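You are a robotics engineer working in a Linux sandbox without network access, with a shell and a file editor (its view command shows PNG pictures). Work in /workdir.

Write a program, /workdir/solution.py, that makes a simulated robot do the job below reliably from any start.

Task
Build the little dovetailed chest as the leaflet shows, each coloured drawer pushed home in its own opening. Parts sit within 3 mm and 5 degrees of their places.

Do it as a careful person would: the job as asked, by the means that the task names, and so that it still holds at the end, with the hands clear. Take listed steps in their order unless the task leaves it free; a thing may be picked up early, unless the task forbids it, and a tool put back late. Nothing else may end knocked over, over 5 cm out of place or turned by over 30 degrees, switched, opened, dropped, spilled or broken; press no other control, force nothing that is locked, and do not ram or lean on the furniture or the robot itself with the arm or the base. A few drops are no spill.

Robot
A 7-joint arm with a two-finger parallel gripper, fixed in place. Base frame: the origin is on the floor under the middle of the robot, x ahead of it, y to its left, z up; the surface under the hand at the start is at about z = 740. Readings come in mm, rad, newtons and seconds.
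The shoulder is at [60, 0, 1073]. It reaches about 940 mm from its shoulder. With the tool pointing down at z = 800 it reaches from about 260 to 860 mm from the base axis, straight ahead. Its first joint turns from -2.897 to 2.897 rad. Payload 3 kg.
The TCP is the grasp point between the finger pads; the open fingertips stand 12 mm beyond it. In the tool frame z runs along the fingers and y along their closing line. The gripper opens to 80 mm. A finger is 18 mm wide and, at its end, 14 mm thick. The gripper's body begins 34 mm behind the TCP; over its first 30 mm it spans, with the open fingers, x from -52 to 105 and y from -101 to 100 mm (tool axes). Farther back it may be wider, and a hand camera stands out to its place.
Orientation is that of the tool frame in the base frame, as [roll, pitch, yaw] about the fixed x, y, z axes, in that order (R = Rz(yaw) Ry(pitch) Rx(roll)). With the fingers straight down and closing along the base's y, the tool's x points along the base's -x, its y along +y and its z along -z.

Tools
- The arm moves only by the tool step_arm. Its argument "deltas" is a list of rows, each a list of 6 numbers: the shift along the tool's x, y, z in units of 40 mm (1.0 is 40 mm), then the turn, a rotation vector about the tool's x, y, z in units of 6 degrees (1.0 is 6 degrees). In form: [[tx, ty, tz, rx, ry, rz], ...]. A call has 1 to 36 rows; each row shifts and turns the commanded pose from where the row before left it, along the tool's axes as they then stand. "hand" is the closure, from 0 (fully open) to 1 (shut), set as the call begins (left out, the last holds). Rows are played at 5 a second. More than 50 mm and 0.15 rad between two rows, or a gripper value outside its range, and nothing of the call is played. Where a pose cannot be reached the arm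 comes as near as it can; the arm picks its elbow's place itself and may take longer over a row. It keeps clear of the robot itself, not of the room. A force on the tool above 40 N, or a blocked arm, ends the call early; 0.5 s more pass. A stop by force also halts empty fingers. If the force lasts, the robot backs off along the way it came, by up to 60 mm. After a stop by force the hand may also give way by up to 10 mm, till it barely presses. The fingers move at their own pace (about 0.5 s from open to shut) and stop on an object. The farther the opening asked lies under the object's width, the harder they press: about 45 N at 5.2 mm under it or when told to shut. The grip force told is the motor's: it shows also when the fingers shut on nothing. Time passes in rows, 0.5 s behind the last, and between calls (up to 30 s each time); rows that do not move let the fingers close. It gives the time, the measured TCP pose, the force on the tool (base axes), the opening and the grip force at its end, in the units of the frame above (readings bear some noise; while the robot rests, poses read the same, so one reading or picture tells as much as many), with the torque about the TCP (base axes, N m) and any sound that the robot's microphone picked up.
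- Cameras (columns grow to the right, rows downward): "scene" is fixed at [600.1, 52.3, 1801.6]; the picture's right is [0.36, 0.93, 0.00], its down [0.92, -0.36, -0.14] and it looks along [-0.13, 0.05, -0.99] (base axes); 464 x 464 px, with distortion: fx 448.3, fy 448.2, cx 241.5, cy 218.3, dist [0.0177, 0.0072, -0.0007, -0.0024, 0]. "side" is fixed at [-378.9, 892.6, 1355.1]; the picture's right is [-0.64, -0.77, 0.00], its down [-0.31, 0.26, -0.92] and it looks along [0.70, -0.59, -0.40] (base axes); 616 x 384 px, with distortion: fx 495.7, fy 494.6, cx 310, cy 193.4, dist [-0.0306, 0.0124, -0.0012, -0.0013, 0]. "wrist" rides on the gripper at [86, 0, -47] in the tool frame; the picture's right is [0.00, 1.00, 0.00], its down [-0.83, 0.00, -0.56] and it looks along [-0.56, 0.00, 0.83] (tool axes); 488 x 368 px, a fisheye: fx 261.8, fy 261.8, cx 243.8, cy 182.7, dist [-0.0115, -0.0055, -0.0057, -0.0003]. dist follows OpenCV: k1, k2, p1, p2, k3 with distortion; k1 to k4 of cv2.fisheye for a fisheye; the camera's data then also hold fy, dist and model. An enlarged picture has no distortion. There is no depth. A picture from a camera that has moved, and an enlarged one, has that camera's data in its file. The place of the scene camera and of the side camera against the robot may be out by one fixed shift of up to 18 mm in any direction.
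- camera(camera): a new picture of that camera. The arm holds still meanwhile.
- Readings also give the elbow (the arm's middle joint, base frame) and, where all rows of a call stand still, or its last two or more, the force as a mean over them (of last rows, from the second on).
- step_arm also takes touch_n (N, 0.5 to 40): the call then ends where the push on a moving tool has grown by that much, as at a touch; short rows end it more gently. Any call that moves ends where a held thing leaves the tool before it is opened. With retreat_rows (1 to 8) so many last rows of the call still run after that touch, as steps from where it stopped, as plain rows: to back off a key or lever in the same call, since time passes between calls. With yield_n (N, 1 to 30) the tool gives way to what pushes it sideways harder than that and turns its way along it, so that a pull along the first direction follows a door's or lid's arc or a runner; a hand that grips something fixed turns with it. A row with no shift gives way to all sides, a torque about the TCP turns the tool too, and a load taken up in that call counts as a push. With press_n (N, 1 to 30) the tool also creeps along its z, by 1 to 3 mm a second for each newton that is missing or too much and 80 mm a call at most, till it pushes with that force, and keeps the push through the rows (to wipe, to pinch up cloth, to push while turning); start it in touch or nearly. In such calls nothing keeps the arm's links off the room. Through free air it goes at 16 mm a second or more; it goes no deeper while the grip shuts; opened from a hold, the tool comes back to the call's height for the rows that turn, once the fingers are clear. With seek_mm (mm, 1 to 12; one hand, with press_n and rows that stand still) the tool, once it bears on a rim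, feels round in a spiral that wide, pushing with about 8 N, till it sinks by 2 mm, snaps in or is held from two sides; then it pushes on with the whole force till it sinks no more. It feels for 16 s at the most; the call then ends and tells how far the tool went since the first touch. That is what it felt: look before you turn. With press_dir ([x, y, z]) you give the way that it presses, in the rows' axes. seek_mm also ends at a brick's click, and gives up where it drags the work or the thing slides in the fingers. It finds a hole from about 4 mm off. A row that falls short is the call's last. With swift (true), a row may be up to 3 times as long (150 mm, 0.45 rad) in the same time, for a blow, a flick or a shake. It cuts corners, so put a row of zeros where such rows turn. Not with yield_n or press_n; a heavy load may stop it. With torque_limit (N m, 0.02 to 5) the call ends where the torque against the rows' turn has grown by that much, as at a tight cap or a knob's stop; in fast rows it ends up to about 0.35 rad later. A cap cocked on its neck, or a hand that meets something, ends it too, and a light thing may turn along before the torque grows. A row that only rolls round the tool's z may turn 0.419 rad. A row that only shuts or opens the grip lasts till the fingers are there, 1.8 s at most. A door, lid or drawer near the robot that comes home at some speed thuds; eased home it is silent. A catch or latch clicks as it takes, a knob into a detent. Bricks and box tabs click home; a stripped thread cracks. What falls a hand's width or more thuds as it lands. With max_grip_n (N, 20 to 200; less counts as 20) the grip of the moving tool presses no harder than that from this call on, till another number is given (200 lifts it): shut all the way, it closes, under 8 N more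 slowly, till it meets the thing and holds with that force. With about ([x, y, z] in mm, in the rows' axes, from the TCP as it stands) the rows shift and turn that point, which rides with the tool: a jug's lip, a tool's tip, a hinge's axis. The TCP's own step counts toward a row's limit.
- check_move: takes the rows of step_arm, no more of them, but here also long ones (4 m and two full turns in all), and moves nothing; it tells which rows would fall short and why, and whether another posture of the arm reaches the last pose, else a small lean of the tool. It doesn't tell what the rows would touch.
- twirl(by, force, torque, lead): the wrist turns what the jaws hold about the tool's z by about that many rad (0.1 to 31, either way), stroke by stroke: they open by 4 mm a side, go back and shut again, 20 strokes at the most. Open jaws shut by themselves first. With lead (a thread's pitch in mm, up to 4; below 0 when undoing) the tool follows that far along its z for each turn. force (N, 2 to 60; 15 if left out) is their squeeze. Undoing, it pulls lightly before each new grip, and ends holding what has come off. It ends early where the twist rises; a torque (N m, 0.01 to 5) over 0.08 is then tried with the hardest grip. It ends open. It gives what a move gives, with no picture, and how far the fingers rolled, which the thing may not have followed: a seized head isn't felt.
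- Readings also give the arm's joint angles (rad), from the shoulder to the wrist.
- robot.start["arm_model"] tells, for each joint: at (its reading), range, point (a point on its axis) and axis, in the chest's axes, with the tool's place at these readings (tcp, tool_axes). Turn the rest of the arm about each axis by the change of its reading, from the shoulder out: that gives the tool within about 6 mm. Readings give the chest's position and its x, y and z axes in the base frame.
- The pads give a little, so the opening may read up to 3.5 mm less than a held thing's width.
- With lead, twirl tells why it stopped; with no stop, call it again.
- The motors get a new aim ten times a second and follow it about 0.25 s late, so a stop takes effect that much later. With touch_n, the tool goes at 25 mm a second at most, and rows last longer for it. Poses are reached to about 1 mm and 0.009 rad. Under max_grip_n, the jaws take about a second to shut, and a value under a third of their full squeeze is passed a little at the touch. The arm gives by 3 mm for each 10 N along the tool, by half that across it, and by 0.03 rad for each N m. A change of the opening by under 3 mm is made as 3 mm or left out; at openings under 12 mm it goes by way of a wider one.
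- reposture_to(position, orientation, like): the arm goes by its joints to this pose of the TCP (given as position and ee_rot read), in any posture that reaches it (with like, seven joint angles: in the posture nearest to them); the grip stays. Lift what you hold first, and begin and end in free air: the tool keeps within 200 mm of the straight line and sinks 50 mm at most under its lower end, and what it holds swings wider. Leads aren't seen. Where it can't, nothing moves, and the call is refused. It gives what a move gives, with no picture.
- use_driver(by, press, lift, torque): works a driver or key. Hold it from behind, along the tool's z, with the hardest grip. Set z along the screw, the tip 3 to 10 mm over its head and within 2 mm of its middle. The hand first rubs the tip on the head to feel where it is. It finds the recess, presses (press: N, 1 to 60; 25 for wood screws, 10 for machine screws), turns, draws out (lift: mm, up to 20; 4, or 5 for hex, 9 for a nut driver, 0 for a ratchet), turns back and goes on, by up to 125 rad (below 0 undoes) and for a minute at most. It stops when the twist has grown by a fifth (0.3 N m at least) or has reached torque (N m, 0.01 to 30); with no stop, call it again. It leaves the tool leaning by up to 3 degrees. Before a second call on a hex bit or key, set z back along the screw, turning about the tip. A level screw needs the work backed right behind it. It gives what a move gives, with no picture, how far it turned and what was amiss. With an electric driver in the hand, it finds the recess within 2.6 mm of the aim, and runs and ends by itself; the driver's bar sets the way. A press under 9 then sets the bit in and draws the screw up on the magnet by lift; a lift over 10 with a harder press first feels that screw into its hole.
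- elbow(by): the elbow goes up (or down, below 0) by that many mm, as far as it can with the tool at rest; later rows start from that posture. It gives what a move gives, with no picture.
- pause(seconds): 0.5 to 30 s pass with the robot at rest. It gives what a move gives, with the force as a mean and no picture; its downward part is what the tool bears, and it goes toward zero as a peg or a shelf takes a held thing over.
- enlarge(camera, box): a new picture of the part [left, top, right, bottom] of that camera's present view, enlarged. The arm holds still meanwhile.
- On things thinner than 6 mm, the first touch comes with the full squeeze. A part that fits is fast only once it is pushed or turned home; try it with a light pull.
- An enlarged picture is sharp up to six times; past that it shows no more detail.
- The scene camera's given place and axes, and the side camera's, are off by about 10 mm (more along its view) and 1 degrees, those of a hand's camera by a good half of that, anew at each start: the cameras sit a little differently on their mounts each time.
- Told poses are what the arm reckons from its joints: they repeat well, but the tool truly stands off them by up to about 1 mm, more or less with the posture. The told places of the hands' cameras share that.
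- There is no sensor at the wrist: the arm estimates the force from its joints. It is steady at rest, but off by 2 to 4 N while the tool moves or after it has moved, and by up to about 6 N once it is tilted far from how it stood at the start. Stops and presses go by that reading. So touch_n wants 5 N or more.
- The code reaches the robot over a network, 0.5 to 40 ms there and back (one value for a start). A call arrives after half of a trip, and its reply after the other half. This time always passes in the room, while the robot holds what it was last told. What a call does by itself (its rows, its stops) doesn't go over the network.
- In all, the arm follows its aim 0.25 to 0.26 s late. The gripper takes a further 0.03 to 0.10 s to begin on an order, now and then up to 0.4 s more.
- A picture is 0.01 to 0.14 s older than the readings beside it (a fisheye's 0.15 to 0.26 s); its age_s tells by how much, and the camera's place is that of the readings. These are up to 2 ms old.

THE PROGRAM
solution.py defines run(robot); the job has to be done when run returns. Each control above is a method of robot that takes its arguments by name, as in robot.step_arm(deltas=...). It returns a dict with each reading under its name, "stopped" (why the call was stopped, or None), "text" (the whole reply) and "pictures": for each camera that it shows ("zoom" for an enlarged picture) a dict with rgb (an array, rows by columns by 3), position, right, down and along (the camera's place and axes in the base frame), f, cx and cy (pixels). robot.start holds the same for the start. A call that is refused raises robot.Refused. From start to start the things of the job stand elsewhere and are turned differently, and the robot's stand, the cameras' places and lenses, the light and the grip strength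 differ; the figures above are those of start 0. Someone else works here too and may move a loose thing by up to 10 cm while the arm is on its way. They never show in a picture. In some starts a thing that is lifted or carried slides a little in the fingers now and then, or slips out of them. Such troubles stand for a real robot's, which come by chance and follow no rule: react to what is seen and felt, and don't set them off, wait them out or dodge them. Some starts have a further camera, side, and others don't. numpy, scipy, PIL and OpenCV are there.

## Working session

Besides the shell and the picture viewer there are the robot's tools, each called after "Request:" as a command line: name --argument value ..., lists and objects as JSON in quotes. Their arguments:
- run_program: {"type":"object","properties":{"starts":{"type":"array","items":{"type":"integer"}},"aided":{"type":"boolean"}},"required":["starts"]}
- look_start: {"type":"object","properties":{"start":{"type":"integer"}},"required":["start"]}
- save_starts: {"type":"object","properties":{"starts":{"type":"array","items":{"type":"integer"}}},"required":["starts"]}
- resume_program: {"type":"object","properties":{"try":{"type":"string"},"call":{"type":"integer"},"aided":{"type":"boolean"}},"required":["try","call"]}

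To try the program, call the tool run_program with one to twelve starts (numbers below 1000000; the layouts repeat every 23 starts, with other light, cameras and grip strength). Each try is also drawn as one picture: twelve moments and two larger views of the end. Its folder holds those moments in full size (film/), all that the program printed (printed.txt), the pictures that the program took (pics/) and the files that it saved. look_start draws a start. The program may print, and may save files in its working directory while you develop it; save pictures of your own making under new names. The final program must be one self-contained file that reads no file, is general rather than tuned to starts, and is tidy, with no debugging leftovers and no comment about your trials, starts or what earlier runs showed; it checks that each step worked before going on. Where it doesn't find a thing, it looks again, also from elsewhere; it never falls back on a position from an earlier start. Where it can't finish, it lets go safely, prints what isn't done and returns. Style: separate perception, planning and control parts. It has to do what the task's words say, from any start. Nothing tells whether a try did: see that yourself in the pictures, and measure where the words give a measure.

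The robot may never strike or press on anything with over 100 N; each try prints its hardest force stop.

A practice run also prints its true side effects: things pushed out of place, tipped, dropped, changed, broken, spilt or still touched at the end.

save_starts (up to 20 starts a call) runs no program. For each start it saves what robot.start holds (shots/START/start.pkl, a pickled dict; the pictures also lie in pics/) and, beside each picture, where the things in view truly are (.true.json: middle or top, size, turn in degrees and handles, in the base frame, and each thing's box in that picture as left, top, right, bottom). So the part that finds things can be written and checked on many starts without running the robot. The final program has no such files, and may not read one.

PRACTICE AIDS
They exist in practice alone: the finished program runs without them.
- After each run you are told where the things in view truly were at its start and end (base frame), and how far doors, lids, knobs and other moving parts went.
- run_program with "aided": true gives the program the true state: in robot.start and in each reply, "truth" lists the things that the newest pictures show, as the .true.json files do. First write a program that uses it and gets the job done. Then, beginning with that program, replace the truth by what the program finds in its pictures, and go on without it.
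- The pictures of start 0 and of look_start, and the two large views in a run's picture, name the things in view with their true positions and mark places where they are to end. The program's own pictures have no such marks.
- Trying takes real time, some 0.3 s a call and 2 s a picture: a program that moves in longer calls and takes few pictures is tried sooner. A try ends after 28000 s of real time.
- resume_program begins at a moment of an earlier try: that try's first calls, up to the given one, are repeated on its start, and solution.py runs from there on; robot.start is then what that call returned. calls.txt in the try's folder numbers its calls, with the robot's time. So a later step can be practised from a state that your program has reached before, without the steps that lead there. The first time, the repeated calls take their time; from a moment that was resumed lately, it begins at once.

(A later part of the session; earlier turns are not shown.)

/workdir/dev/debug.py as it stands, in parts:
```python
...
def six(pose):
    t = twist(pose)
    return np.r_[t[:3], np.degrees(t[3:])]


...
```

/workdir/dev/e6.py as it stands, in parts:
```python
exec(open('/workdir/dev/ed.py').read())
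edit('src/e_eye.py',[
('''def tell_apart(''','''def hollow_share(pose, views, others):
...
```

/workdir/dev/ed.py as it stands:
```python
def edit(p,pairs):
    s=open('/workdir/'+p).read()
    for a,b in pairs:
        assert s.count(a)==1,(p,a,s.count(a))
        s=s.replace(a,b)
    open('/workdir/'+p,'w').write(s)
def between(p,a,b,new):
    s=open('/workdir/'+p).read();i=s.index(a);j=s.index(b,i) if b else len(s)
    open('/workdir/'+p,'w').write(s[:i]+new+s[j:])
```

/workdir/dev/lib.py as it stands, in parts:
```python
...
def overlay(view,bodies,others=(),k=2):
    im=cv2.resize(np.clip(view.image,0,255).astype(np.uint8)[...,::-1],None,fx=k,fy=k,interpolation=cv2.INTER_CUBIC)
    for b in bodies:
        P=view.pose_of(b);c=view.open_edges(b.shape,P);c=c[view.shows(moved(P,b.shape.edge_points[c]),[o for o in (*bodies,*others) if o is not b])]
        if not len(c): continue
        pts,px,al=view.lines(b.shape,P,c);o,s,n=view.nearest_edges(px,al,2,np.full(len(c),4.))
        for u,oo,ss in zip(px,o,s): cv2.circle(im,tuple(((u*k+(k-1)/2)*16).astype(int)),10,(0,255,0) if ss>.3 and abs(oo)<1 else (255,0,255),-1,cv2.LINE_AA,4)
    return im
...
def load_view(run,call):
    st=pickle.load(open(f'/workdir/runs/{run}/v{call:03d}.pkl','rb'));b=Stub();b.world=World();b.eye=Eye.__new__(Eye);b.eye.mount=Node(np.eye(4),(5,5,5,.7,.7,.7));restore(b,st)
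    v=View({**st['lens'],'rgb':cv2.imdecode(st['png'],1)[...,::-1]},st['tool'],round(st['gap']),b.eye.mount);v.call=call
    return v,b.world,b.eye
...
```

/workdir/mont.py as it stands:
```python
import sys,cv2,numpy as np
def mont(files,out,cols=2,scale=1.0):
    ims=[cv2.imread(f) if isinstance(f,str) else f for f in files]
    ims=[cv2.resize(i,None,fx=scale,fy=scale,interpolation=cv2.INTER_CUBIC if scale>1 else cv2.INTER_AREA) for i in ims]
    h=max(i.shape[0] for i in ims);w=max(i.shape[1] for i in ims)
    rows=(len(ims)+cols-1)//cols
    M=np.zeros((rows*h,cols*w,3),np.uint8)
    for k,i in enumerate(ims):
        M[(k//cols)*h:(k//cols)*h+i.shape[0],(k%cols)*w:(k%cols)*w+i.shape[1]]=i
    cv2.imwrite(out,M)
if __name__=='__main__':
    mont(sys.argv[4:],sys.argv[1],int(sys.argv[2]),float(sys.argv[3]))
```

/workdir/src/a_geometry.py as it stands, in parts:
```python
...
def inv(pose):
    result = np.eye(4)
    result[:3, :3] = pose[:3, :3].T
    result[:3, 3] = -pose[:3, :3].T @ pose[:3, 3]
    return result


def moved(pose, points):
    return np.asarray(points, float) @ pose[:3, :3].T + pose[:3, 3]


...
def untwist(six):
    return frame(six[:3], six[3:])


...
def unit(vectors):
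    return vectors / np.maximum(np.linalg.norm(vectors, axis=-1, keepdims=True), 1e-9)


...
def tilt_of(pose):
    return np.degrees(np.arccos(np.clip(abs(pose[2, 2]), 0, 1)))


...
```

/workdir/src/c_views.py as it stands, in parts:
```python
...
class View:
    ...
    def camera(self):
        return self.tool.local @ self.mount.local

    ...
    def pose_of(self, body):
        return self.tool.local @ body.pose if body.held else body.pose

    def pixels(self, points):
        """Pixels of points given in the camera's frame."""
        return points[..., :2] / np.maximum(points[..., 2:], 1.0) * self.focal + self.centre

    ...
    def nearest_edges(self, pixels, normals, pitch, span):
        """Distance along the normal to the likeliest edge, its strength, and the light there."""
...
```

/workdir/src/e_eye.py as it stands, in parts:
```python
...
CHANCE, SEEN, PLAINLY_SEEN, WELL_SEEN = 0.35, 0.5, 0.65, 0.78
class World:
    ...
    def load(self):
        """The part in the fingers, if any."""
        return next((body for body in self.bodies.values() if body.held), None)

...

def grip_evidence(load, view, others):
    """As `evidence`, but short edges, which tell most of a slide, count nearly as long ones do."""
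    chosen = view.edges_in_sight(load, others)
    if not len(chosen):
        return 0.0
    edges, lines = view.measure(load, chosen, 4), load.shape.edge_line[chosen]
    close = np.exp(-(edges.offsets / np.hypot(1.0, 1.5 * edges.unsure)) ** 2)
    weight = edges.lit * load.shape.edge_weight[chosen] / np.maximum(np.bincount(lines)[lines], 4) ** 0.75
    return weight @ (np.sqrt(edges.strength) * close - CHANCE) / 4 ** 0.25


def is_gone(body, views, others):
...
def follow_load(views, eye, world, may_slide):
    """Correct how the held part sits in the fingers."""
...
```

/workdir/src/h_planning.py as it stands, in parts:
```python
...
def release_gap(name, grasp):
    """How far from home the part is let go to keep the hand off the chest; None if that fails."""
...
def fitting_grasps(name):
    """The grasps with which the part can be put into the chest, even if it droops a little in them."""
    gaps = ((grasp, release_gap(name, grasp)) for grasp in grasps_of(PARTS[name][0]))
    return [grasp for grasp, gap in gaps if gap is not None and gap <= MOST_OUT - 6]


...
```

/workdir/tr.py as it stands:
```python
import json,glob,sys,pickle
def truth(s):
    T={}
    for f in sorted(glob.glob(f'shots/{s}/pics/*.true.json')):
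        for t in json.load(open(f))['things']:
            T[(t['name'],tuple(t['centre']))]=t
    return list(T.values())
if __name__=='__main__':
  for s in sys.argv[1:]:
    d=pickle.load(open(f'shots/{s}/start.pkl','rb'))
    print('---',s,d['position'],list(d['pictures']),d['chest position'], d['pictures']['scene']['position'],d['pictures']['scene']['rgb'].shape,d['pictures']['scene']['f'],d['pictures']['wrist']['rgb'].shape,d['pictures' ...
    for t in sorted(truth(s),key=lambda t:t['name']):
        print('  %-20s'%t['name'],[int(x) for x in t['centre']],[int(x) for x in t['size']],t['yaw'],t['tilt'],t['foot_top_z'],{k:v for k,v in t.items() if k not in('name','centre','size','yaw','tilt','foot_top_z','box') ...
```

```bash
cd /workdir && cat > /tmp/t.py <<'EOF'
exec(open('/workdir/dev/lib.py').read())
ims=[]
for run,call in (('046_start50011',299),('046_start15077',294),('042_start104',387),('046_start50019',360)):
    v,w,e=load_view(run,call);l=w.load;l.parent.local=np.eye(4)
    print(moved(inv(v.pose_of(l)),v.camera[:3,3]),v.focal,v.size)
    im=overlay(v,[l],k=2);ims.append(im[300:940])
cv2.imwrite('v/a.png',np.vstack([np.hstack(ims[:2]),np.hstack(ims[2:])]))
EOF
python3 /tmp/t.py
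```

```text
[  -1.12 -102.34   14.06] 349.5 [488 488]
[   0.63 -111.11   14.54] 394.6 [488 488]
[  -2.05 -110.18   25.17] 398.1 [488 488]
[  -0.62 -121.66   29.56] 458.6 [488 488]
```

View /workdir/v/a.png

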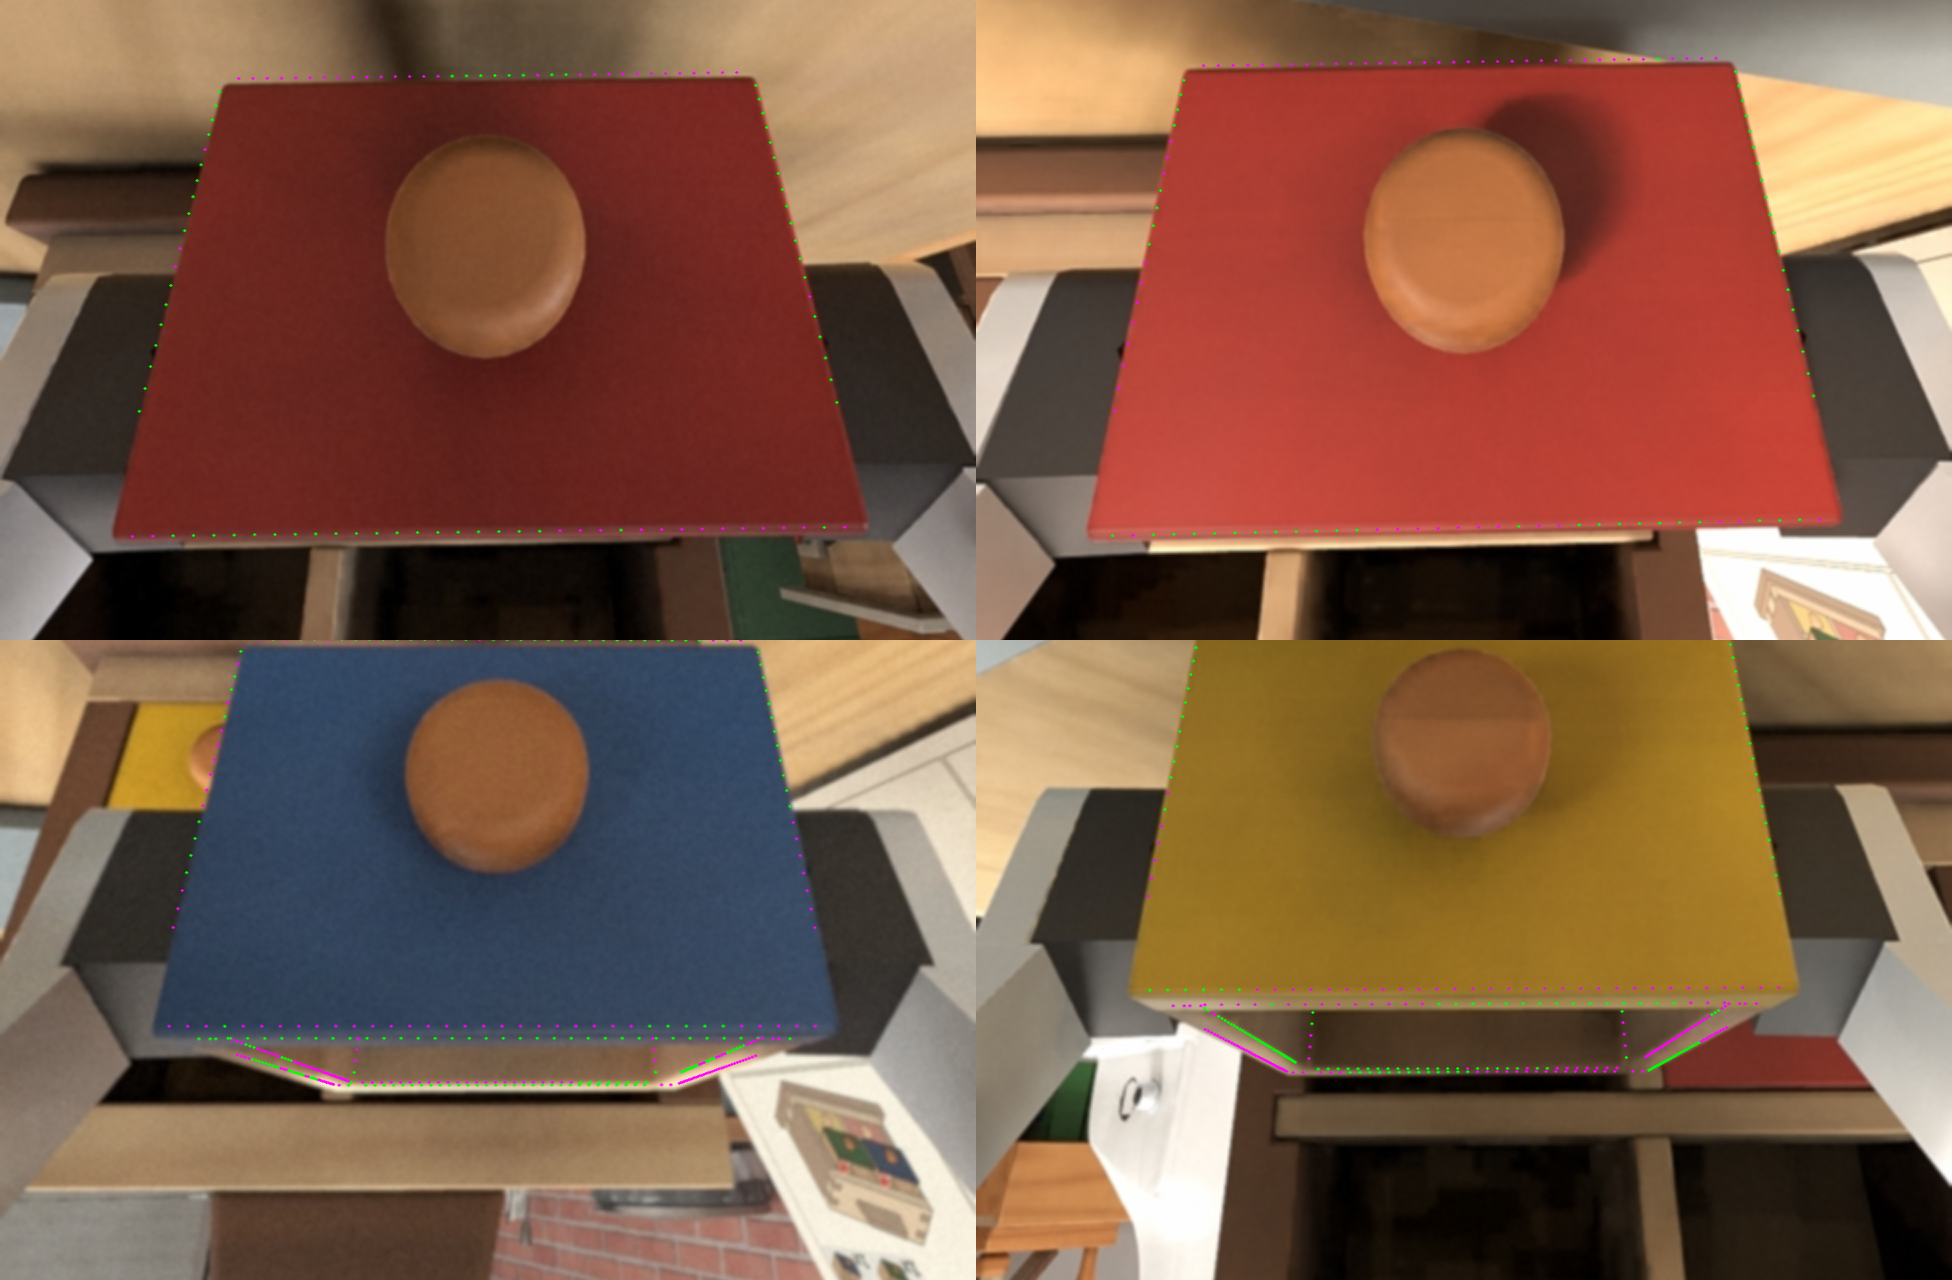

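```bash
cd /workdir && cat src/m_scout.py
```

```text
class Mover:
    """Takes the hand, and what it holds, through the air."""

    def __init__(self, arm, planner):
        self.arm, self.planner = arm, planner

    def way_to(self, goal, skip=0):
        """A free way to the goal (a higher one for each that is skipped), or None."""
        arm, planner = self.arm, self.planner
        ways = Router(planner.arm, planner.world, arm.gap, arm.pose, arm.joints, goal).ways()
        return ([None] + list(itertools.islice(ways, skip + 1)))[-1]

    def travel(self, goal, way=None):
        arm = self.arm
        for attempt in range(3):
            way = way or self.way_to(goal, attempt)
            if way:
                if not arm.glide(way, rest=2):
                    reason = arm.stopped
                    arm.glide([lifted(arm.pose, 60)], step=10, touch_n=20)
                    raise Trouble(reason)
                if arm.is_at(goal, 6.0):
                    arm.relearn_aim()
                    return
            log("fell short", way is None, gap_between(arm.pose, goal), arm.joints)  #dev
            way = None
            self.untangle()
        raise Trouble("the arm finds no way")

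    def rise(self, height):
        """Go straight up till the tool is at least this high over the bench."""
        self.arm.glide([lifted(self.arm.pose, max(0.0, TABLE + height - self.arm.pose[2, 3]))], rest=2)

    def untangle(self):
        """Bring the arm back to its usual posture, high over the bench."""
        kinematics = self.planner.arm
        self.rise(300)
        home = kinematics.at_ease(self.arm.pose, TABLE + 400)
        home[:3, :3] = tool_down(kinematics.bearing(home[:3, 3]) + 45)[:3, :3]
        self.arm.repose(home, kinematics.posture(home))


# ======================================================================================
# Control: looking round
# ======================================================================================

# Things of one group are alike enough to be taken for each other.
SEARCH_ORDER = (("top",), DRAWERS, ("right side",), ("left side",), ("shelf",), ("divider",), ("back",),
                ("carcase board",), ("drawer board",))
# Bearing from the bench's middle, and distance from the shoulder.
STATIONS = ((-38, 500), (-19, 680), (0, 500), (19, 680), (38, 500))
MORE_STATIONS = ((-60, 520), (-40, 680), (-20, 420), (0, 700), (20, 420), (40, 680), (60, 520))
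# Yaw from the arm's own direction, distance and lean.
CALIBRATION_VIEWS = ((-90, 210, 0), (-20, 300, -28), (50, 220, 22), (115, 200, -25), (180, 260, 5))
NEAR_BY, ALL_OVER = 170, 640


def extent(body):
    return moved(body.pose, body.shape.corners)


def hidden_share(points, eye, bodies):
    """The share of the points that the bodies hide from `eye`."""
    hidden = np.zeros(len(points), bool)
    for body in bodies:
        hidden |= body.shape.hides(moved(inv(body.pose), points), moved(inv(body.pose), eye), 2.0)
    return hidden.mean()


class Scout:
    """Moves the camera about to find things and keeps the world up to date."""

    def __init__(self, robot, mover, eye, world):
        self.mover, self.eye, self.world = mover, eye, world
        self.arm, self.planner = mover.arm, mover.planner
        self.shoulder = self.planner.arm.shoulder
        scene = robot.start["pictures"]["scene"]
        origin, along = np.array(scene["position"]), np.array(scene["along"])
        self.middle = self.planner.arm.bearing(origin + along * (TABLE - origin[2]) / along[2])
        self.centre = moved(shift(*self.shoulder[:2], 0) @ rz(self.middle), (560, 0, TABLE))

    # ---------------------------------------------------------------- taking views

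    def overview(self, stations):
        """Wide views from high up."""
        start = self.planner.arm.bearing(self.arm.pose[:3, 3]) - self.middle
        views = []
        for bearing, reach in sorted(stations, reverse=bool(start > 0)):
            tool = (shift(*self.shoulder[:2], 0) @ rz(self.middle + bearing)
                    @ shift(reach, 0, TABLE + 405) @ tool_down(0, -15))
            if self.planner.reaches([tool]) and hand_room(tool, 80, self.world.others()) > 25:
                self.mover.travel(tool)
                views.append(self.eye.window(np.array([0.0, -0.2]), 0.68))
        return views

    def look_at(self, points, yaws, distance=190, margin=14, lean=0, past=()):
        """Take a view of the points along one of the yaws, and past these bodies.

        Gives a list of the view, empty if none can be had.
        """
        arm, target, mount = self.arm, (points.min(0) + points.max(0)) / 2, self.eye.mount.local
        for tool in self.planner.viewpoints(target, yaws, distance, mount, arm.gap, lean):
            if hidden_share(points, (tool @ mount)[:3, 3], past) < 0.6 and (way := self.mover.way_to(tool)):
                self.mover.travel(tool, way)
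                return [self.eye.look(points, margin)]
        return []

    def easy_first(self, place, yaws):
        """The yaws in the order of how little the wrist has to turn for them."""
        radial, present = self.planner.arm.bearing(place), -np.degrees(self.arm.joints[6])
        return sorted(yaws, key=lambda yaw: abs(wrapped(yaw - radial - 45) + 45 - present))

    def searches(self, places):
        """Views for a search round these places, and then all over; with their middle and reach."""
        for place in places:
            place, views = np.r_[place[:2], TABLE + 25], []
            radial = self.planner.arm.bearing(place) + self.planner.random.uniform(-20, 20)
            for yaw in self.easy_first(place, radial + np.array([-60, 60, 180])):
                views += self.look_at(place[None], yaw + np.array([0, 25, -25]), 310, 160, -12)
            if views:
                yield views, place, NEAR_BY
        for stations in (STATIONS, MORE_STATIONS):
            yield self.overview(stations), self.centre, ALL_OVER

    def clues(self, views):
        """The views' clues, without what the known things account for."""
        return self.eye.clues(views, [b for b in self.world.bodies.values() if not b.is_board])

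    # ---------------------------------------------------------------- the first look round

    def find_upright(self, group, views):
        """Search the views for a group of things, taking the clearest one first."""
        world, found = self.world, []
        for name in group:
            body = Body(name, PARTS[name][0] if name in PARTS else FIXTURES[name], np.eye(4))
            floor = TABLE + 0.7 * BOARD_THICKNESS * (name in PARTS and name != "base")
            poses, scores = sweep(body, self.clues(views), self.centre, ALL_OVER, [np.eye(4)], [floor])
            log("find", name, scores[:3], poses[:1, :3, 3] if len(poses) else "")  #dev
            found += [(score, body, pose) for pose, score in zip(poses, scores)]
        placed = []
        for _, body, pose in sorted(found, key=lambda entry: -entry[0]):
            if body not in placed and all(gap_between(pose, other.pose)[0] > 40 for other in placed):
                world.set_loose(body, pose)
                world.bodies[body.name] = body
                placed.append(body)

    def survey(self):
        """Find the base, how the camera sits on the hand, and then everything else."""
        world = self.world
        self.mover.rise(360)
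        for stations in (STATIONS, MORE_STATIONS, STATIONS):
            world.bodies.clear()
            views = self.overview(stations)
            self.eye.tint = bench_tint(views)
            self.find_upright(["leaflet"], views)
            self.find_upright(["base"], views)
            if "base" in world.bodies and self.calibrate_on_base(views):
                break
        else:
            raise Trouble("the base was not made out")
        for group in SEARCH_ORDER:
            self.find_upright(group, views)
        fit_edges(views, world.loose, (), (4, 3, 2, 2))
        show("survey", views, world.others())  #dev
        for body in sorted(world.loose, key=lambda body: self.planner.arm.bearing(body.pose[:3, 3])):
            world.set_loose(body, body.pose)
            self.locate(body)
        self.find_missing()
        for body in world.loose:
            world.add_rack(body)

    def calibrate_on_base(self, far_views):
        base, mount = self.world["base"], self.eye.mount
        mount.local, radial = mount.prior, self.planner.arm.bearing(base.pose[:3, 3])
        near = []
        for yaw, distance, lean in CALIBRATION_VIEWS:
            near += self.look_at(extent(base), radial + yaw + np.array([0, 20, -20]), distance, 25, lean)
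        return calibrate(self.eye, self.world, near, far_views)

    # ---------------------------------------------------------------- loose parts

    def locate(self, body):
        """Look closely at a loose part and correct its pose; gives the views.

        If the part is not there, it is forgotten and there are no views.
        """
        world, before, others, views, shares = self.world, body.pose, self.world.others(body), [], [0.0]
        broad = heading(body.pose[:, 0 if body.shape in (SIDE, DIVIDER, SHELF) else 1])
        yaws = [broad + way + slant for way in (0, 180) for slant in (25, -25, 50, -50)]
        for enough in (1.0 if body.shape is SIDE or tilt_of(body.pose) > 10 else PLAINLY_SEEN, SEEN, SEEN):
            taken = self.look_at(extent(body), self.easy_first(before[:3, 3], yaws), past=others)
            if not taken:
                break
            views += taken
            last = heading(-self.arm.pose[:, 0])
            yaws = [yaw for yaw in yaws if abs(wrapped(yaw - last)) > 10]
            yaws = [yaw for yaw in yaws if abs(wrapped(yaw - last)) > 105] or yaws
            best_fit(body, guesses_near(body, views, self.eye, others, 5), views, others, world)
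            tell_apart(body, views, others, world)
            shares = [support(body, [view], others) for view in views]
            log("locate", body.name, shares, six(body.pose))  #dev
            show("locate " + body.name, views[-1:], [body])  #dev
            is_sure = shares[-1] > enough and (len(views) > 1 or gap_between(before, body.pose)[1] < 45)
            if is_sure or max(shares) < CHANCE:
                break
        if (max(shares) < SEEN or shares[-1] < CHANCE or not world.has_place_for(body, body.pose)
                or (body.shape is DRAWER and paint_of(body, self.eye.clues(views)) not in (body.name, None))):
            world.forget(body, before)
            self.planner.shunned.clear()
            return []
        world.set_loose(body, handiest_twin(body))
        return views

    def candidates(self, body, views, centre, reach):
        """Poses at which the views may show a missing part, the likeliest first."""
        world, clues, floor = self.world, self.clues(views), TABLE + 0.6 * BOARD_THICKNESS
        found = [sweep(body, clues, centre, reach, attitudes(body.shape, False), [floor])]
        if reach <= NEAR_BY:
            found.append(sweep(body, clues, centre, reach, attitudes(body.shape, False), [floor + 22]))
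            found.append(sweep(body, clues, centre, reach, attitudes(body.shape, True), [floor + 3]))
            joint, seat = JOINTS[body.shape], PARTS[body.name][1]
            seats = np.array([world["base"].pose @ joint.out(out) @ seat for out in np.arange(0, joint.depth, 2)])
            found.append(climb(body, seats, self.eye.clues(views), 2.0, ANY_WAY))
        log("candidates", body.name, [list(scores[:2]) for _, scores in found])  #dev
        found = [entry for result in found for entry in zip(*result) if world.has_place_for(body, entry[0])]
        return distinct(*map(np.array, zip(*found)), body.shape, 3, 25)[0] if found else []

    def seek(self, name):
        """Look for a missing part: first near where it was, then all over the bench."""
        world, body = self.world, Body(name, PARTS[name][0], np.eye(4))
        places = world.last_seen[name]
        for views, centre, reach in self.searches(places):
            for other in world.loose if reach <= NEAR_BY else ():
                if is_gone(other, views, world.others(other)):
                    world.forget(other, other.pose)
            for pose in self.candidates(body, views, centre, reach):
                world.set_loose(body, pose)
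                world.bodies[name] = body
                show("seek", views, [body])  #dev
                if self.locate(body):
                    return
                world.last_seen[name] = places
        raise Trouble(f"the {name} was not found")

    def find_missing(self):
        """See to it that the place of every part is known."""
        world = self.world
        for _ in range(2):
            for name in PARTS:
                if name not in world.bodies:
                    self.seek(name)
        if len(world.bodies.keys() & PARTS.keys()) < len(PARTS):
            raise Trouble("not all the parts were found")
        # The sides are alike; which is the right one follows from the way up that it stands.
        sides = sorted((body for body in world.loose if body.shape is SIDE), key=lambda side: -side.pose[2, 2])
        for side, name in zip(sides, ("right side", "left side")) if len(sides) == 2 else ():
            side.name, world.bodies[name] = name, side

    # ---------------------------------------------------------------- the chest

    def face_chest(self, turn=0):
        """A view of the chest from the front, or turned so far from it."""
        world = self.world
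        yaws = heading(world["base"].pose[:, 1]) + turn + np.array([0, 20, -20, 40, -40, 70, -70, 110, -110])
        points = moved(world["base"].pose, [(x, y, z) for x in (-72, 72) for y in (-70, 30) for z in (0, 105)])
        views = self.look_at(np.vstack([points, *(extent(part) for part in world.chest)]), yaws, 215, 8, 10)
        if not views:
            raise Trouble("there is no place to look at the chest from")
        return views[0]

    def find_chest(self):
        """Correct the chest's pose, searching for it if it has gone; gives views of it."""
        world, base = self.world, self.world["base"]
        searches = self.searches([base.pose[:3, 3]])
        for _ in range(4):
            views = [self.face_chest(turn) for turn in (-25, 25)]
            share = follow_chest(views, self.eye, world, [base.pose @ turn for turn in BASE.lookalikes])
            log("check chest", share, six(base.pose))  #dev
            show("chest", views, world.chest)  #dev
            if share > SEEN or support(base, views, world.chest) > SEEN:
                return views
            views, centre, reach = next(searches, (None,) * 3)
            if views:
                poses, _ = sweep(carcase_of(world), self.eye.clues(views, world.loose), centre, reach,
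                                 [np.eye(4)], [TABLE])
                if len(poses):
                    world.set_loose(base, on_bench(BASE, poses[0]))
        raise Trouble("the chest was not found")

    def check_chest(self):
        """Look the chest over, and forget the parts that have left it."""
        world, views = self.world, self.find_chest()
        # A part that has fallen onto the chest hides others, so it has to be found first.
        self.find_missing()
        for part in world.chest[1:]:
            if is_gone(part, views, world.chest + world.loose):
                world.forget(part, part.pose)
```

```bash
cd /workdir && sed -n 1,275p src/h_planning.py
```

```text
# ======================================================================================
# Planning: room, grasps and ways
# ======================================================================================

# Gaps wider than this all count alike.
FAR = 40.0
# How far before its goal a carried part halts, and the empty hand.
STANDOFF, BACKOFF = 25.0, 45.0
# The cosine of the most that the fingers may lean from the plumb line.
STEEP = 0.45
# How much nearer to its limits than planned the arm may go.
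SLACK = 0.07


def distance_between(first, first_pose, second, second_pose):
    """The gap between two volumes (never too large, FAR at the most)."""
    least = FAR
    if np.linalg.norm(first_pose[:3, 3] - second_pose[:3, 3]) < first.radius + second.radius + FAR:
        relative = inv(second_pose) @ first_pose
        for one, other, pose in ((first, second, relative), (second, first, inv(relative))):
            points = moved(pose, one.wire)
            points = points[((points > other.low - least) & (points < other.high + least)).all(1)]
            if len(points):
                least = min(least, other.distance(points).min())
    return least


def room_for(volume, pose, obstacles):
    """The gap between a volume and the nearest obstacle."""
    return min([FAR] + [distance_between(volume, pose, body.shape, body.pose) for body in obstacles])


def is_over(points, board):
    return (abs(moved(inv(board.pose), points)[:, :2]) < board.shape.high[:2] - 3).all()


def hand_room(tool, gap, obstacles):
    hand = hand_volume(round(gap))
    return min(room_for(hand, tool, obstacles), lowest(hand, tool) - TABLE)


def is_free(tools, gap, obstacles, margin):
    return all(hand_room(tool, gap, obstacles) > margin for tool in tools)


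def backed(tool, distance=BACKOFF):
    return tool @ shift(0, 0, -distance)


def lifted(tool, height):
    return shift(0, 0, height) @ tool


@dataclass(frozen=True, eq=False)
class Grasp:
    tool: np.ndarray      # in the part's frame
    width: float
    cost: float
    low: bool = False     # whether the fingertips go almost down to the bench
    weak: bool = False    # whether it only serves to carry a flat part, not to stand it up

    @property
    def opening(self):
        return min(self.width + 14, 80)

    @property
    def tight(self):
        return self.width > 76


def _pinches(width, closing, points, leans):
    """Grasps at these points (with their costs) that close along an axis and lean about it."""
    axes = {"x": rz(90), "y": np.eye(4), "z": rx(90)}[closing]
    return [Grasp(shift(*point[:3]) @ axes @ tool_down(0, lean) @ rz(flip), width, point[3] + abs(lean) / 10)
            for point, lean, flip in itertools.product(points, leans, (0, 180))]


def _edge_grasps(shape, stance, width, holds, weak=False):
    """Grasps by the edges of the shape as it lies flat in this stance.

    Each hold gives the place along x, the lean, the fingertips' height over the underside, and the cost.
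    """
    grasps, fingers = [], Volume(finger_solids(width))
    for (x, lean, clear, cost), flip in itertools.product(holds, (0, 180)):
        tool = shift(x) @ tool_down(0, lean) @ rz(flip)
        tool = lifted(tool, lowest(shape, stance) + clear - lowest(fingers, tool))
        grasps.append(Grasp(inv(stance) @ tool, width, cost, low=clear > 0, weak=weak))
    return grasps


def _usable(shape, grasps, turns):
    """The grasps that keep the open hand off the part, in all its turns, the best first."""
    def is_clear(grasp):
        hand, need = hand_volume(round(grasp.opening) + 6 * grasp.tight), 1.0 if grasp.low else 1.8
        return all(distance_between(hand, backed(grasp.tool, d), shape, np.eye(4)) > need for d in (0, 15))

    kept = [grasp for grasp in grasps if is_clear(grasp)]
    kept = [replace(grasp, tool=turn @ grasp.tool) for grasp in kept for turn in turns]
    return sorted(kept, key=lambda grasp: grasp.cost)


@lru_cache(maxsize=None)
def grasps_of(shape):
    """The ways to hold the upright shape."""
    fan, turns = (0, 10, -10, 20, -20, 30, -30), shape.symmetries
    if shape is SIDE:
        points = [(0, 0, 26, 0), (0, 0, 32, 1.5), *((0, y, 28, 2) for y in (-20, 20)),
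                  *((0, y, 28, 3) for y in (-35, 35))]
        grasps, turns = _pinches(12, "x", points, fan), [np.eye(4), rx(180)]
    elif shape is BACK:
        grasps = _pinches(6, "y", [(0, 0, 26, 0), (-25, 0, 26, 2), (25, 0, 26, 2)], fan)
    elif shape is DIVIDER:
        points = [(0, -37, 12, 0), (0, -33, 12, 0.2), (0, -41, 11, 1.2)]
        grasps = [g for g in _pinches(6, "x", points, (37, 42, 50, 58)) if g.tool[1, 0] > 0]
        grasps += _pinches(6, "x", [(0, 0, 8, 0)], fan)
    elif shape is SHELF:
        grasps = _pinches(6, "x", [(0, 0, 8, 0), (0, -20, 8, 2)], fan[:5])
    elif shape is TOP:
        grasps = _pinches(14, "y", [(0, 0, 9.5, 0), (0, 0, 12, 0.5)], fan[:5])
    else:
        grasps = [replace(g, cost=abs(tilt_of(g.tool) - 18) / 10)
                  for g in _pinches(56, "x", [(0, -23, 11, 0)], (18, 24, 12, 6))]
        grasps += _pinches(56, "x", [(0, 0, 8, 1)], fan[:5]) + _pinches(4, "y", [(0, 46, 11, 3)], fan)
    return _usable(shape, grasps, turns)


@lru_cache(maxsize=None)
def spare_grasps_of(shape):
    """Further grasps, that only serve to turn over or to shift a part that has fallen."""
    def all_round(width, closing, points):
        grasps = _pinches(width, closing, [(*point, 0) for point in points], range(-165, 181, 15))
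        return [replace(grasp, cost=3.0) for grasp in grasps]

    def along_edge(spots):
        leans = (45, -45, 37, -37, 30, -30, 15, -15, 0)
        return [(x, lean, clear, cost + clear) for x, cost in spots for lean in leans for clear in (1.0, 2.5)]

    def at_pins(holds):
        return [(end * x, end * lean, clear, 1.0 + rank / 2)
                for rank, (x, lean, clear) in enumerate(holds) for end in (-1, 1)]

    if shape is SIDE:
        grasps = all_round(12, "x", [(0, y, z) for y in (-32, 0, 32) for z in (-29, 0, 29) if y or z])
        # The pins are widest at the inner face, so with that face down the fingers must reach below it.
        grasps += _edge_grasps(shape, ry(90), 62, at_pins([(55, -45, 1), (57, -37, 1), (56, -30, 1), (51, 0, 1),
                                                           (50.5, 30, 1), (54.5, -45, 2.5), (51, 0, 2.5)]))
        grasps += _edge_grasps(shape, ry(-90), 62, at_pins([(57.5, -45, -12), (57, -37, -12), (55.5, -30, -12),
                                                            (52, 0, -6), (52, 0, -3)]))
        grasps += _edge_grasps(shape, ry(-90), 62, at_pins([(50.2, 30, 1), (51, 37, 1), (50.2, 22, 1)]), weak=True)
    elif shape is BACK:
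        grasps = all_round(6, "y", [(48, 0, 0), (48, 0, 25), (25, 0, 26), (57, 0, 0), (57, 0, 32)])
        # The fingers open too little to leave it standing free.
        grasps += _edge_grasps(shape, rx(90), 79.6, along_edge([(45, 0), (25, 0.5), (0, 1)]), weak=True)
    elif shape is DIVIDER:
        grasps = all_round(6, "x", [(0, 28, 0), (0, 28, 8), (0, 28, -8), (0, 0, 8), (0, 0, -8)])
        grasps += _edge_grasps(shape, rz(90) @ ry(90), 41.2, along_edge([(-22, 0), (0, 0.5), (22, 0)]))
    elif shape is SHELF:
        grasps = all_round(6, "x", [(0, 0, 8), (0, 28, 8)])
        grasps += all_round(6, "z", [(x, y, -18.3) for x, y in ((50, 0), (50, 28), (50, -28))])
    elif shape is TOP:
        grasps = all_round(14, "y", [(0, 0, 13), (18, 0, 13)]) + all_round(56, "x", [(0, 0, 13)])
        grasps += all_round(12, "z", [(x, y, -11.5) for x, y in ((50, 0), (50, 32), (50, -32))])
    else:
        grasps = all_round(56, "x", [(0, y, z) for y in (-22, 7, 36) for z in (-6, 0, 6)])
        grasps += all_round(36, "z", [(x, y, 0) for x in (-22, 22) for y in (-26, 7, 40)])
        grasps += all_round(4, "x", [(x, 9, 11) for x in (-26, 26)])
    return _usable(shape, grasps, shape.symmetries)


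@dataclass(frozen=True)
class Joint:
    """How a part goes into the chest: along `way` (in the base's frame) by `depth`.

    `tips` are the ends of its leading edge, from the middle of the seated part.
    """
    way: tuple
    depth: float
    tips: tuple

    def out(self, distance):
        """The shift that takes a seated part this far back out."""
        return frame(-distance * np.array(self.way, float))

    def distance_out(self, pose, seat):
        return (seat - pose)[:3, 3] @ self.way


DOWN, INWARD = (0, 0, -1), (0, 1, 0)
JOINTS = {
    SIDE: Joint(DOWN, 11.7, ((0, -22, -51.7), (0, 22, -51.7))),
    BACK: Joint(DOWN, 80.0, ((-62, 0, -39.8), (62, 0, -39.8))),
    DIVIDER: Joint(DOWN, 4.6, ((0, -35, -20.6), (0, 35, -20.6))),
    SHELF: Joint(INWARD, 81.8, ((-62, 40.9, -18.3), (62, 40.9, -18.3))),
    TOP: Joint(DOWN, 11.7, ((-66, 0, -17.5), (66, 0, -17.5))),
    DRAWER: Joint(INWARD, 82.0, ((-28, 48, -18), (28, 48, 18))),
}
# The parts to the left and to the right between which a part goes.
NEIGHBOURS = {
    "back": ("left side", "right side"), "shelf": ("left side", "right side"),
    "top": ("left side", "right side"), "red": ("left side", "divider"),
    "yellow": ("divider", "right side"), "blue": ("left side", "shelf"), "green": ("shelf", "right side"),
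}
# Poses, in the base's frame, that let a firm grasp get at a part that has lain flat:
# the side lies over the base's rim, the back leans on the narrow end of a side.
PROPS = {
    SIDE: [rz(turn) @ shift(-out, 0, 19) @ rz(end) @ ry(-90)
           for turn, out in ((0, 42), (180, 42), (90, 24), (270, 24)) for end in (0, 180)],
    BACK: [rz(turn) @ shift(x, 65.6, 48.7) @ rz(-90) @ ry(-70) @ rx(90) @ twin
           for turn in (0, 180) for x in (-66, 66) for twin in BACK.symmetries],
}
# How far a drawer may stand out when it is let go, and still be held by its opening.
MOST_OUT = 60.0
# What it costs to set a part down for a new grasp, and to move the chest once more.
STAGING_COST, RESITING_COST = 2.5, 6.0


def seat_of(name, world):
    """A part's place in the base's frame, allowing for the play of its neighbours."""
    shape, seat = PARTS[name]
    if name not in NEIGHBOURS:
        return seat
    joint = JOINTS[shape]
    mouths = moved(joint.out(joint.depth), seat[:3, 3] + joint.tips)
    left, right = (moved(world[other].local @ inv(PARTS[other][1]), mouth) - mouth
                   for other, mouth in zip(NEIGHBOURS[name], mouths))
    x, y, _ = (left + right) / 2
    if joint.way == INWARD:
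        return shift(x) @ seat
    turn = np.degrees((right - left)[1] / (mouths[1] - mouths[0])[0])
    return shift(x, y) @ about(seat[:3, 3], rz(turn)) @ seat


def parts_before(name):
    """The chest as it stands, at the origin, when this part is due."""
    names = list(PARTS)[:max(3, list(PARTS).index(name))]
    return [Body(other, *PARTS[other]) for other in names if other != name]


def clears_chest(name, tool, gap, margin):
    hand = hand_volume(round(gap))
    return room_for(hand, tool, parts_before(name)) > margin and lowest(hand, tool) > BASE.low[2] + 5


@lru_cache(maxsize=None)
def release_gap(name, grasp):
    """How far from home the part is let go to keep the hand off the chest; None if that fails."""
    shape, seat = PARTS[name]
    joint, tool = JOINTS[shape], seat @ grasp.tool
    if tool[2, 2] > -STEEP or (joint.way == INWARD and tool[1, 0] > 0):
        return None
    for short in np.arange(20, MOST_OUT + 1, 2.0) if shape is DRAWER else [0.0]:
        tools = [joint.out(d) @ tool for d in np.linspace(short, joint.depth, 4)]
        tools += [backed(tools[0], d) for d in (20, BACKOFF)]
        if all(clears_chest(name, t, grasp.opening, 3.5 if short else 2.0) for t in tools):
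            return short
    return None


@lru_cache(maxsize=None)
def fitting_grasps(name):
    """The grasps with which the part can be put into the chest, even if it droops a little in them."""
    gaps = ((grasp, release_gap(name, grasp)) for grasp in grasps_of(PARTS[name][0]))
    return [grasp for grasp, gap in gaps if gap is not None and gap <= MOST_OUT - 6]


@lru_cache(maxsize=None)
def pushes_of(name):
    """Tool poses, in the base's frame, with the shut fingers on the knob of a drawer that is home."""
    knob = frame(moved(PARTS[name][1], (0, -48, -2)))
    tools = [knob @ tool_down(90, lean) @ shift(9, 0, -12) for lean in (20, 15, 24, 28, 33)]
    tools += [knob @ tool_down(90, lean) @ shift(9, 0, -12) @ rz(180) for lean in (34, 42)]
    return [tool for tool in tools if clears_chest(name, tool, 0, 2.5)]
```

```bash
cd /workdir && cat > /tmp/e.py <<'EOF'
exec(open('/workdir/dev/ed.py').read())
edit('src/e_eye.py',[('''    weight = edges.lit * load.shape.edge_weight[chosen] / np.maximum(np.bincount(lines)[lines], 4) ** 0.75
    return weight @ (np.sqrt(edges.strength) * close - CHANCE) / 4 ** 0.25
''','''    weight = edges.lit * load.shape.edge_weight[chosen] / np.maximum(np.bincount(lines)[lines], 4) ** 0.75
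    weight /= coinciding(view.pixels(edges.points), edges, lines)
    return weight @ (np.sqrt(edges.strength) * close - CHANCE) / 4 ** 0.25
'''),('''def grip_evidence(''','''def coinciding(pixels, edges, lines):
    """For each edge point, how many of the model's edges fall on one line of the picture there."""
    across = abs(np.einsum("ijk,ik->ij", pixels[None] - pixels[:, None], edges.normals))
    near = np.linalg.norm(pixels[None] - pixels[:, None], axis=2) < 3 + edges.scale[:, None]
    overlap = near * np.exp(-(across / 3) ** 2) * (edges.normals @ edges.normals.T) ** 4
    return sum(overlap[:, lines == line].max(1) for line in np.unique(lines))


def grip_evidence(''')])
EOF
python3 /tmp/e.py; cat > dev/dr_test.py <<'EOF'
exec(open('/workdir/dev/lib.py').read())
cases=pickle.load(open('dev/dr_cases.pkl','rb'))
def log(*a): pass
def two(run,call):
    v,w,e=load_view(run,call);v0,_,_=load_view(run,call-1);v0.mount=e.mount;v0.tool=v.tool
    return [v0,v],w,e
if __name__=='__main__':
    sel=[c for c in cases if abs(c[3][4])>1.3]+[('046_start50019',365,'yellow',np.zeros(6),0)]
    for c in sel:
        vs,w,e=two(c[0],c[1]);l=w.load;l.parent.local=np.eye(4)
        follow_load(vs,e,w,True);print(c[0],c[1],c[3],'->',six(l.parent.local))
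    for n in DRAWERS: print(n,[(round(tilt_of(g.tool)),release_gap(n,g)) for g in fitting_grasps(n)])
EOF
python3 dev/dr_test.py; awk -F'[[ ]' '$2>=350 && $2<=440' runs/046_start50019/log.txt | cut -c1-170 | grep -v "line up\|gone"
```

```text
042_start104 387 [-1.63  0.18  0.4   0.29  4.52  0.07] -> [-0.27  0.13 -0.67  0.02  0.08 -0.31]
045_start15077 288 [ 0.47 -0.05 -1.23  0.18 -3.65 -0.07] -> [-0.21 -0.06 -0.81  0.06 -0.34 -0.31]
045_start15077 320 [ 0.24 -0.01 -1.49  0.04 -3.32  0.02] -> [-0.15 -0.03 -0.85  0.04 -0.32  0.15]
045_start15077 405 [ 0.39 -0.03 -1.23  0.01 -3.06  0.12] -> [ 0.19 -0.01 -0.84  0.41 -0.2   0.64]
045_start15077 437 [ 0.18  0.01 -0.98  0.12 -3.8   0.12] -> [-0.31  0.05 -0.7   0.05 -0.26 -0.06]
045_start15077 523 [-0.19  0.02 -1.08  0.16 -3.99 -0.19] -> [-0.48  0.01 -0.61 -0.13 -0.44  0.25]
045_start15077 645 [ 0.59 -0.01 -1.46 -0.28 -2.84  0.26] -> [ 0.9  -0.03 -1.6  -0.35 -4.17  0.21]
046_start15077 294 [ 0.54 -0.1  -1.08 -0.02 -3.8   0.1 ] -> [ 0.15 -0.09 -0.49 -0.06 -0.35  0.09]
046_start15077 422 [ 0.12 -0.09 -0.17 -0.11 -3.26 -0.17] -> [-0.21 -0.1  -0.05  0.06 -0.38 -0.08]
046_start15077 538 [ 0.1  -0.09 -1.16 -0.16 -3.65  0.04] -> [-0.11 -0.13 -0.68 -0.1  -0.38  0.1 ]
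046_start15077 680 [ 0.63 -0.01 -1.26  0.05 -3.79 -0.39] -> [ 0.31 -0.02 -0.92 -0.02 -0.51  0.32]
046_start15077 790 [ 0.4  -0.07 -1.25 -0.02 -3.95 -0.18] -> [ 0.06 -0.05 -0.68  0.3  -0.46 -0.  ]
046_start15077 896 [ 0.56 -0.07 -0.51 -0.35 -2.76 -0.39] -> [ 0.26 -0.06 -0.37 -0.06 -0.55 -0.24]
046_start15077 1038 [ 0.35 -0.08 -1.13  0.74 -3.15  0.68] -> [-0.12 -0.1  -0.59  0.55 -0.46 -0.05]
046_start15077 1155 [ 0.03  0.05  0.01  0.08 -3.01 -0.41] -> [ 0.08 -0.05 -0.34  0.2  -0.41 -0.3 ]
046_start50011 299 [ 0.5   0.11 -1.14  0.52 -4.26  1.08] -> [-0.09  0.17 -0.63  0.38 -0.18  0.22]
046_start50011 400 [ 0.26  0.05 -0.02  0.27 -2.66  0.24] -> [ 0.09  0.02 -0.22  0.28 -0.15  0.28]
046_start50019 365 [0. 0. 0. 0. 0. 0.] -> [ 0.11 -0.1  -0.42 -0.04  0.06  0.1 ]
red [(18, np.float64(52.0)), (24, np.float64(46.0))]
yellow [(18, np.float64(52.0)), (24, np.float64(46.0))]
blue [(18, np.float64(28.0)), (24, np.float64(30.0)), (12, np.float64(28.0)), (0, np.float64(52.0)), (6, np.float64(26.0)), (10, np.float64(50.0)), (20, np.float64(52.0))]
green [(18, np.float64(28.0)), (24, np.float64(30.0)), (12, np.float64(28.0)), (0, np.float64(52.0)), (6, np.float64(26.0)), (10, np.float64(50.0)), (20, np.float64(52.0))]
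[350 624s] locate yellow (0.78) [612.45 351.55 757.87   0.18   0.18 140.98]
[350 624s]   paint (0.33 0.71 0.33 0.33)
[350 624s] grasp yellow 0.00 [  0. -23.  11.] 18.00
[353 629s] hover yellow 0.77 (0.35 0.21)
[356 633s] grip yellow 56.00 [-2.5  1.7 -1.7]
[360 638s] watch 0.83 0.73 [505.54 278.95 753.48 141.22] [ 0.12 -0.11 -0.47 -0.14  0.08 -0.03]
[365 643s] watch 0.74 0.91 [505.4  278.54 753.53 141.13] [-1.56 -0.04  0.79  0.01  6.65 -0.01]
[365 643s] slid [ 1.76  0.04 -0.56 -0.01 -6.56  0.01]
[368 651s] probe (0 0) 0.39 [-0.19  8.25 -0.5  -0.15  8.69 -0.56] [ 2.37 -1.18 -1.9 ]
[370 651s] follow chest 0.55 0.68
[370 651s] watch 0.68 0.89 [503.64 274.42 752.69 142.45] [-1.55 -0.01  0.78  0.04  6.67  0.02]
[370 651s] entered [1.42 0.49]
[374 657s] watch 0.69 0.92 [503.66 274.52 752.7  142.25] [-1.59 -0.01  0.81  0.07  6.67  0.16]
[385 670s] probe (0 0) 1.10 [0.08 8.73 0.41 0.21 8.41 0.2 ] [ 2.75 -2.56 -3.19]
[387 670s] follow chest 0.58 0.69
[387 670s] watch 0.69 0.92 [501.67 274.6  752.57 140.21] [-1.56 -0.    0.78  0.07  6.65  0.15]
[387 670s] entered [5.16 6.91]
[387 670s] slide 31.96 [-0.6  3.7 -3.2]
[390 677s] follow chest 0.39 0.56
[390 677s] watch 0.56 0.92 [482.31 250.7  752.57 138.  ] [-1.56  0.01  0.78  0.08  6.66  0.16]
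[390 677s] slide 28.93 [-3.5  2.  -1.1]
[393 682s] follow chest 0.36 0.44
[393 682s] watch 0.44 0.92 [454.96 227.76 752.4  132.83] [-1.55  0.01  0.77  0.05  6.64  0.14]
[393 682s] slide 32.25 [-2.   3.  -3.8]
[396 687s] follow chest 0.21 0.38
[396 687s] watch 0.38 0.91 [454.61 226.83 751.95 132.89] [-1.53  0.01  0.77  0.02  6.63  0.07]
[396 687s] TROUBLE the chest does not look as it should
[396 687s] checkpoint 8
[402 709s] set down [-1.64 -0.05  0.82  0.05  6.66  0.13]
[405 714s] landed [-1.5 -1.   3.6] [-0.43  0.95 -0.71 -0.05  0.4  -0.07]
[413 730s] follow chest 0.17 0.25
[413 730s] check chest 0.25 [449.42 210.   753.36  -0.01   0.01 138.21]
[423 756s] follow chest 0.62 0.80
[423 756s] check chest 0.80 [453.82 196.8  753.37   0.02   0.   166.95]
[423 756s] site cost 3.75
[423 756s] site [453.82 226.8  753.37   0.01   0.01  91.95]
[423 756s] move chest 18 18
[426 791s] watch 0.83 0 [453.72 196.81 753.21 166.95] 
[429 794s] grip top 14.10 [ 1.1  0.4 -0.7]
[433 801s] watch 0.84 0 [453.48 226.88 753.15  92.73] 
[435 804s] locate yellow (0.76) [ 640.21  343.27  758.27    0.41    0.07 -137.08]
[435 804s]   paint (0.33 0.72 0.33 0.34)
[435 804s] grasp yellow 0.00 [  0. -23.  11.] 18.00
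[438 812s] hover yellow 0.72 (0.25 0.32)
```

```bash
cd /workdir && grep -n "ROUND\|edge_points\|few_per_edge\|edge_weight" src/d_search.py src/a_geometry.py && cat > /tmp/t.py <<'EOF'
exec(open('/workdir/dev/lib.py').read())
from scipy.optimize import least_squares
cases=[c for c in pickle.load(open('dev/dr_cases.pkl','rb')) if abs(c[3][4])<1 and int(c[0][:3])>=42]
data=[]
ang=np.arange(36)*np.pi/18
def outline(p,eye,dirs):
    # silhouette of a rounded cylinder: support points in directions across the line of sight
    R,y0,y1,r=p
    c=np.array([0,-45,0.]);pts=np.tile(c,(len(dirs),1))
    for _ in range(3):
        ray=unit(pts-eye);n=unit(dirs-ray*(dirs*ray).sum(1,keepdims=True))
        pts=unit(n*[1,0,1])*(R-r)+np.where(n[:,1:2]>0,y1-r,y0+r)*[0,1,0]+r*n
    return pts,n
dirs=np.c_[np.cos(ang),0*ang,np.sin(ang)]
for c in cases[::2]:
    v,w,e=load_view(c[0],c[1]);l=w.load;l.parent.local=untwist(np.r_[c[3][:3],np.radians(c[3][3:])])
    rel=inv(v.camera)@v.pose_of(l);eye=inv(rel)[:3,3]
    pts,n=outline((8,-48,-41,2.5),eye,dirs);P=moved(rel,pts);px=v.pixels(P);nn=unit(v.pixels(moved(rel,pts+.1*n))-px)
    t=unit(np.roll(px,-1,0)-np.roll(px,1,0));nn2=t[:,::-1]*[-1,1];nn2*=np.sign((nn2*nn).sum(1))[:,None]
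    o,s,lit=v.nearest_edges(px,nn2,t*3,6)
    data.append((rel,eye,v.focal,v.centre,px+nn2*o[:,None],nn2,s,c[2],o/(v.focal/P[:,2])))
print(np.median([d[8] for d in data],0));print(np.std([d[8] for d in data],0))
for n in DRAWERS: print(n,np.mean([d[6] for d in data if d[7]==n]))
def res(p):
    out=[]
    for rel,eye,f,cc,m,nn,s,_,_ in data:
        P=moved(rel,outline(p,eye,dirs)[0]);px=P[:,:2]/P[:,2:]*f+cc
        out.append(((m-px)*nn).sum(1)*s*P[:,2]/f)
    return np.concatenate(out)
r=least_squares(res,[8,-48,-41,2.5],loss='soft_l1',f_scale=.15);print(r.x,np.median(abs(r.fun)))
r=least_squares(lambda q:res([q[0],-48,-41,q[1]]),[8,2.5],loss='soft_l1',f_scale=.15);print(r.x,np.median(abs(r.fun)))
print(np.percentile([d[1][2] for d in data],[0,10,25,50,75,100]))
EOF
python3 /tmp/t.py
```

```text
src/d_search.py:41:    edges = shape.open_edges(eye, shape.edge_weight > 0.3)
src/d_search.py:43:    past = np.tile(shape.edge_points[edges], (2, 1)) + 18 * onward
src/d_search.py:49:             for m in set(shape.face_material[facing]) - {ROUND}}
src/d_search.py:124:        materials = sorted(set(body.shape.face_material) - {ROUND})
src/d_search.py:272:        chosen = shape.open_edges(eye, shape.few_per_edge)
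src/d_search.py:275:        scores.append((match - 0.35 * seen) @ shape.edge_weight[chosen])
[-0.42 -0.42 -0.42 -0.35 -0.28 -0.25 -0.23 -0.19 -0.17 -0.18 -0.16 -0.19 -0.21 -0.25 -0.29 -0.35 -0.4  -0.42 -0.44 -0.46 -0.43 -0.42 -0.4  -0.4  -0.43 -0.43 -0.43 -0.43 -0.43 -0.44 -0.44 -0.42 -0.41
 -0.42 -0.43 -0.46]
[0.11 0.1  0.12 0.12 0.13 0.12 0.13 0.14 0.11 0.14 0.12 0.13 0.11 0.13 0.15 0.1  0.11 0.11 0.11 0.12 0.11 0.11 0.12 0.12 0.16 0.11 0.11 0.1  0.09 0.08 0.08 0.09 0.1  0.09 0.1  0.1 ]
red 0.99622875
yellow 0.893327
blue 1.0
green 0.9987797
[  7.59 -47.77 -40.41   2.34] 0.0662504723913839
[7.64 2.58] 0.09711778085929892
[17.99 24.06 28.14 30.34 34.89 66.26]
```

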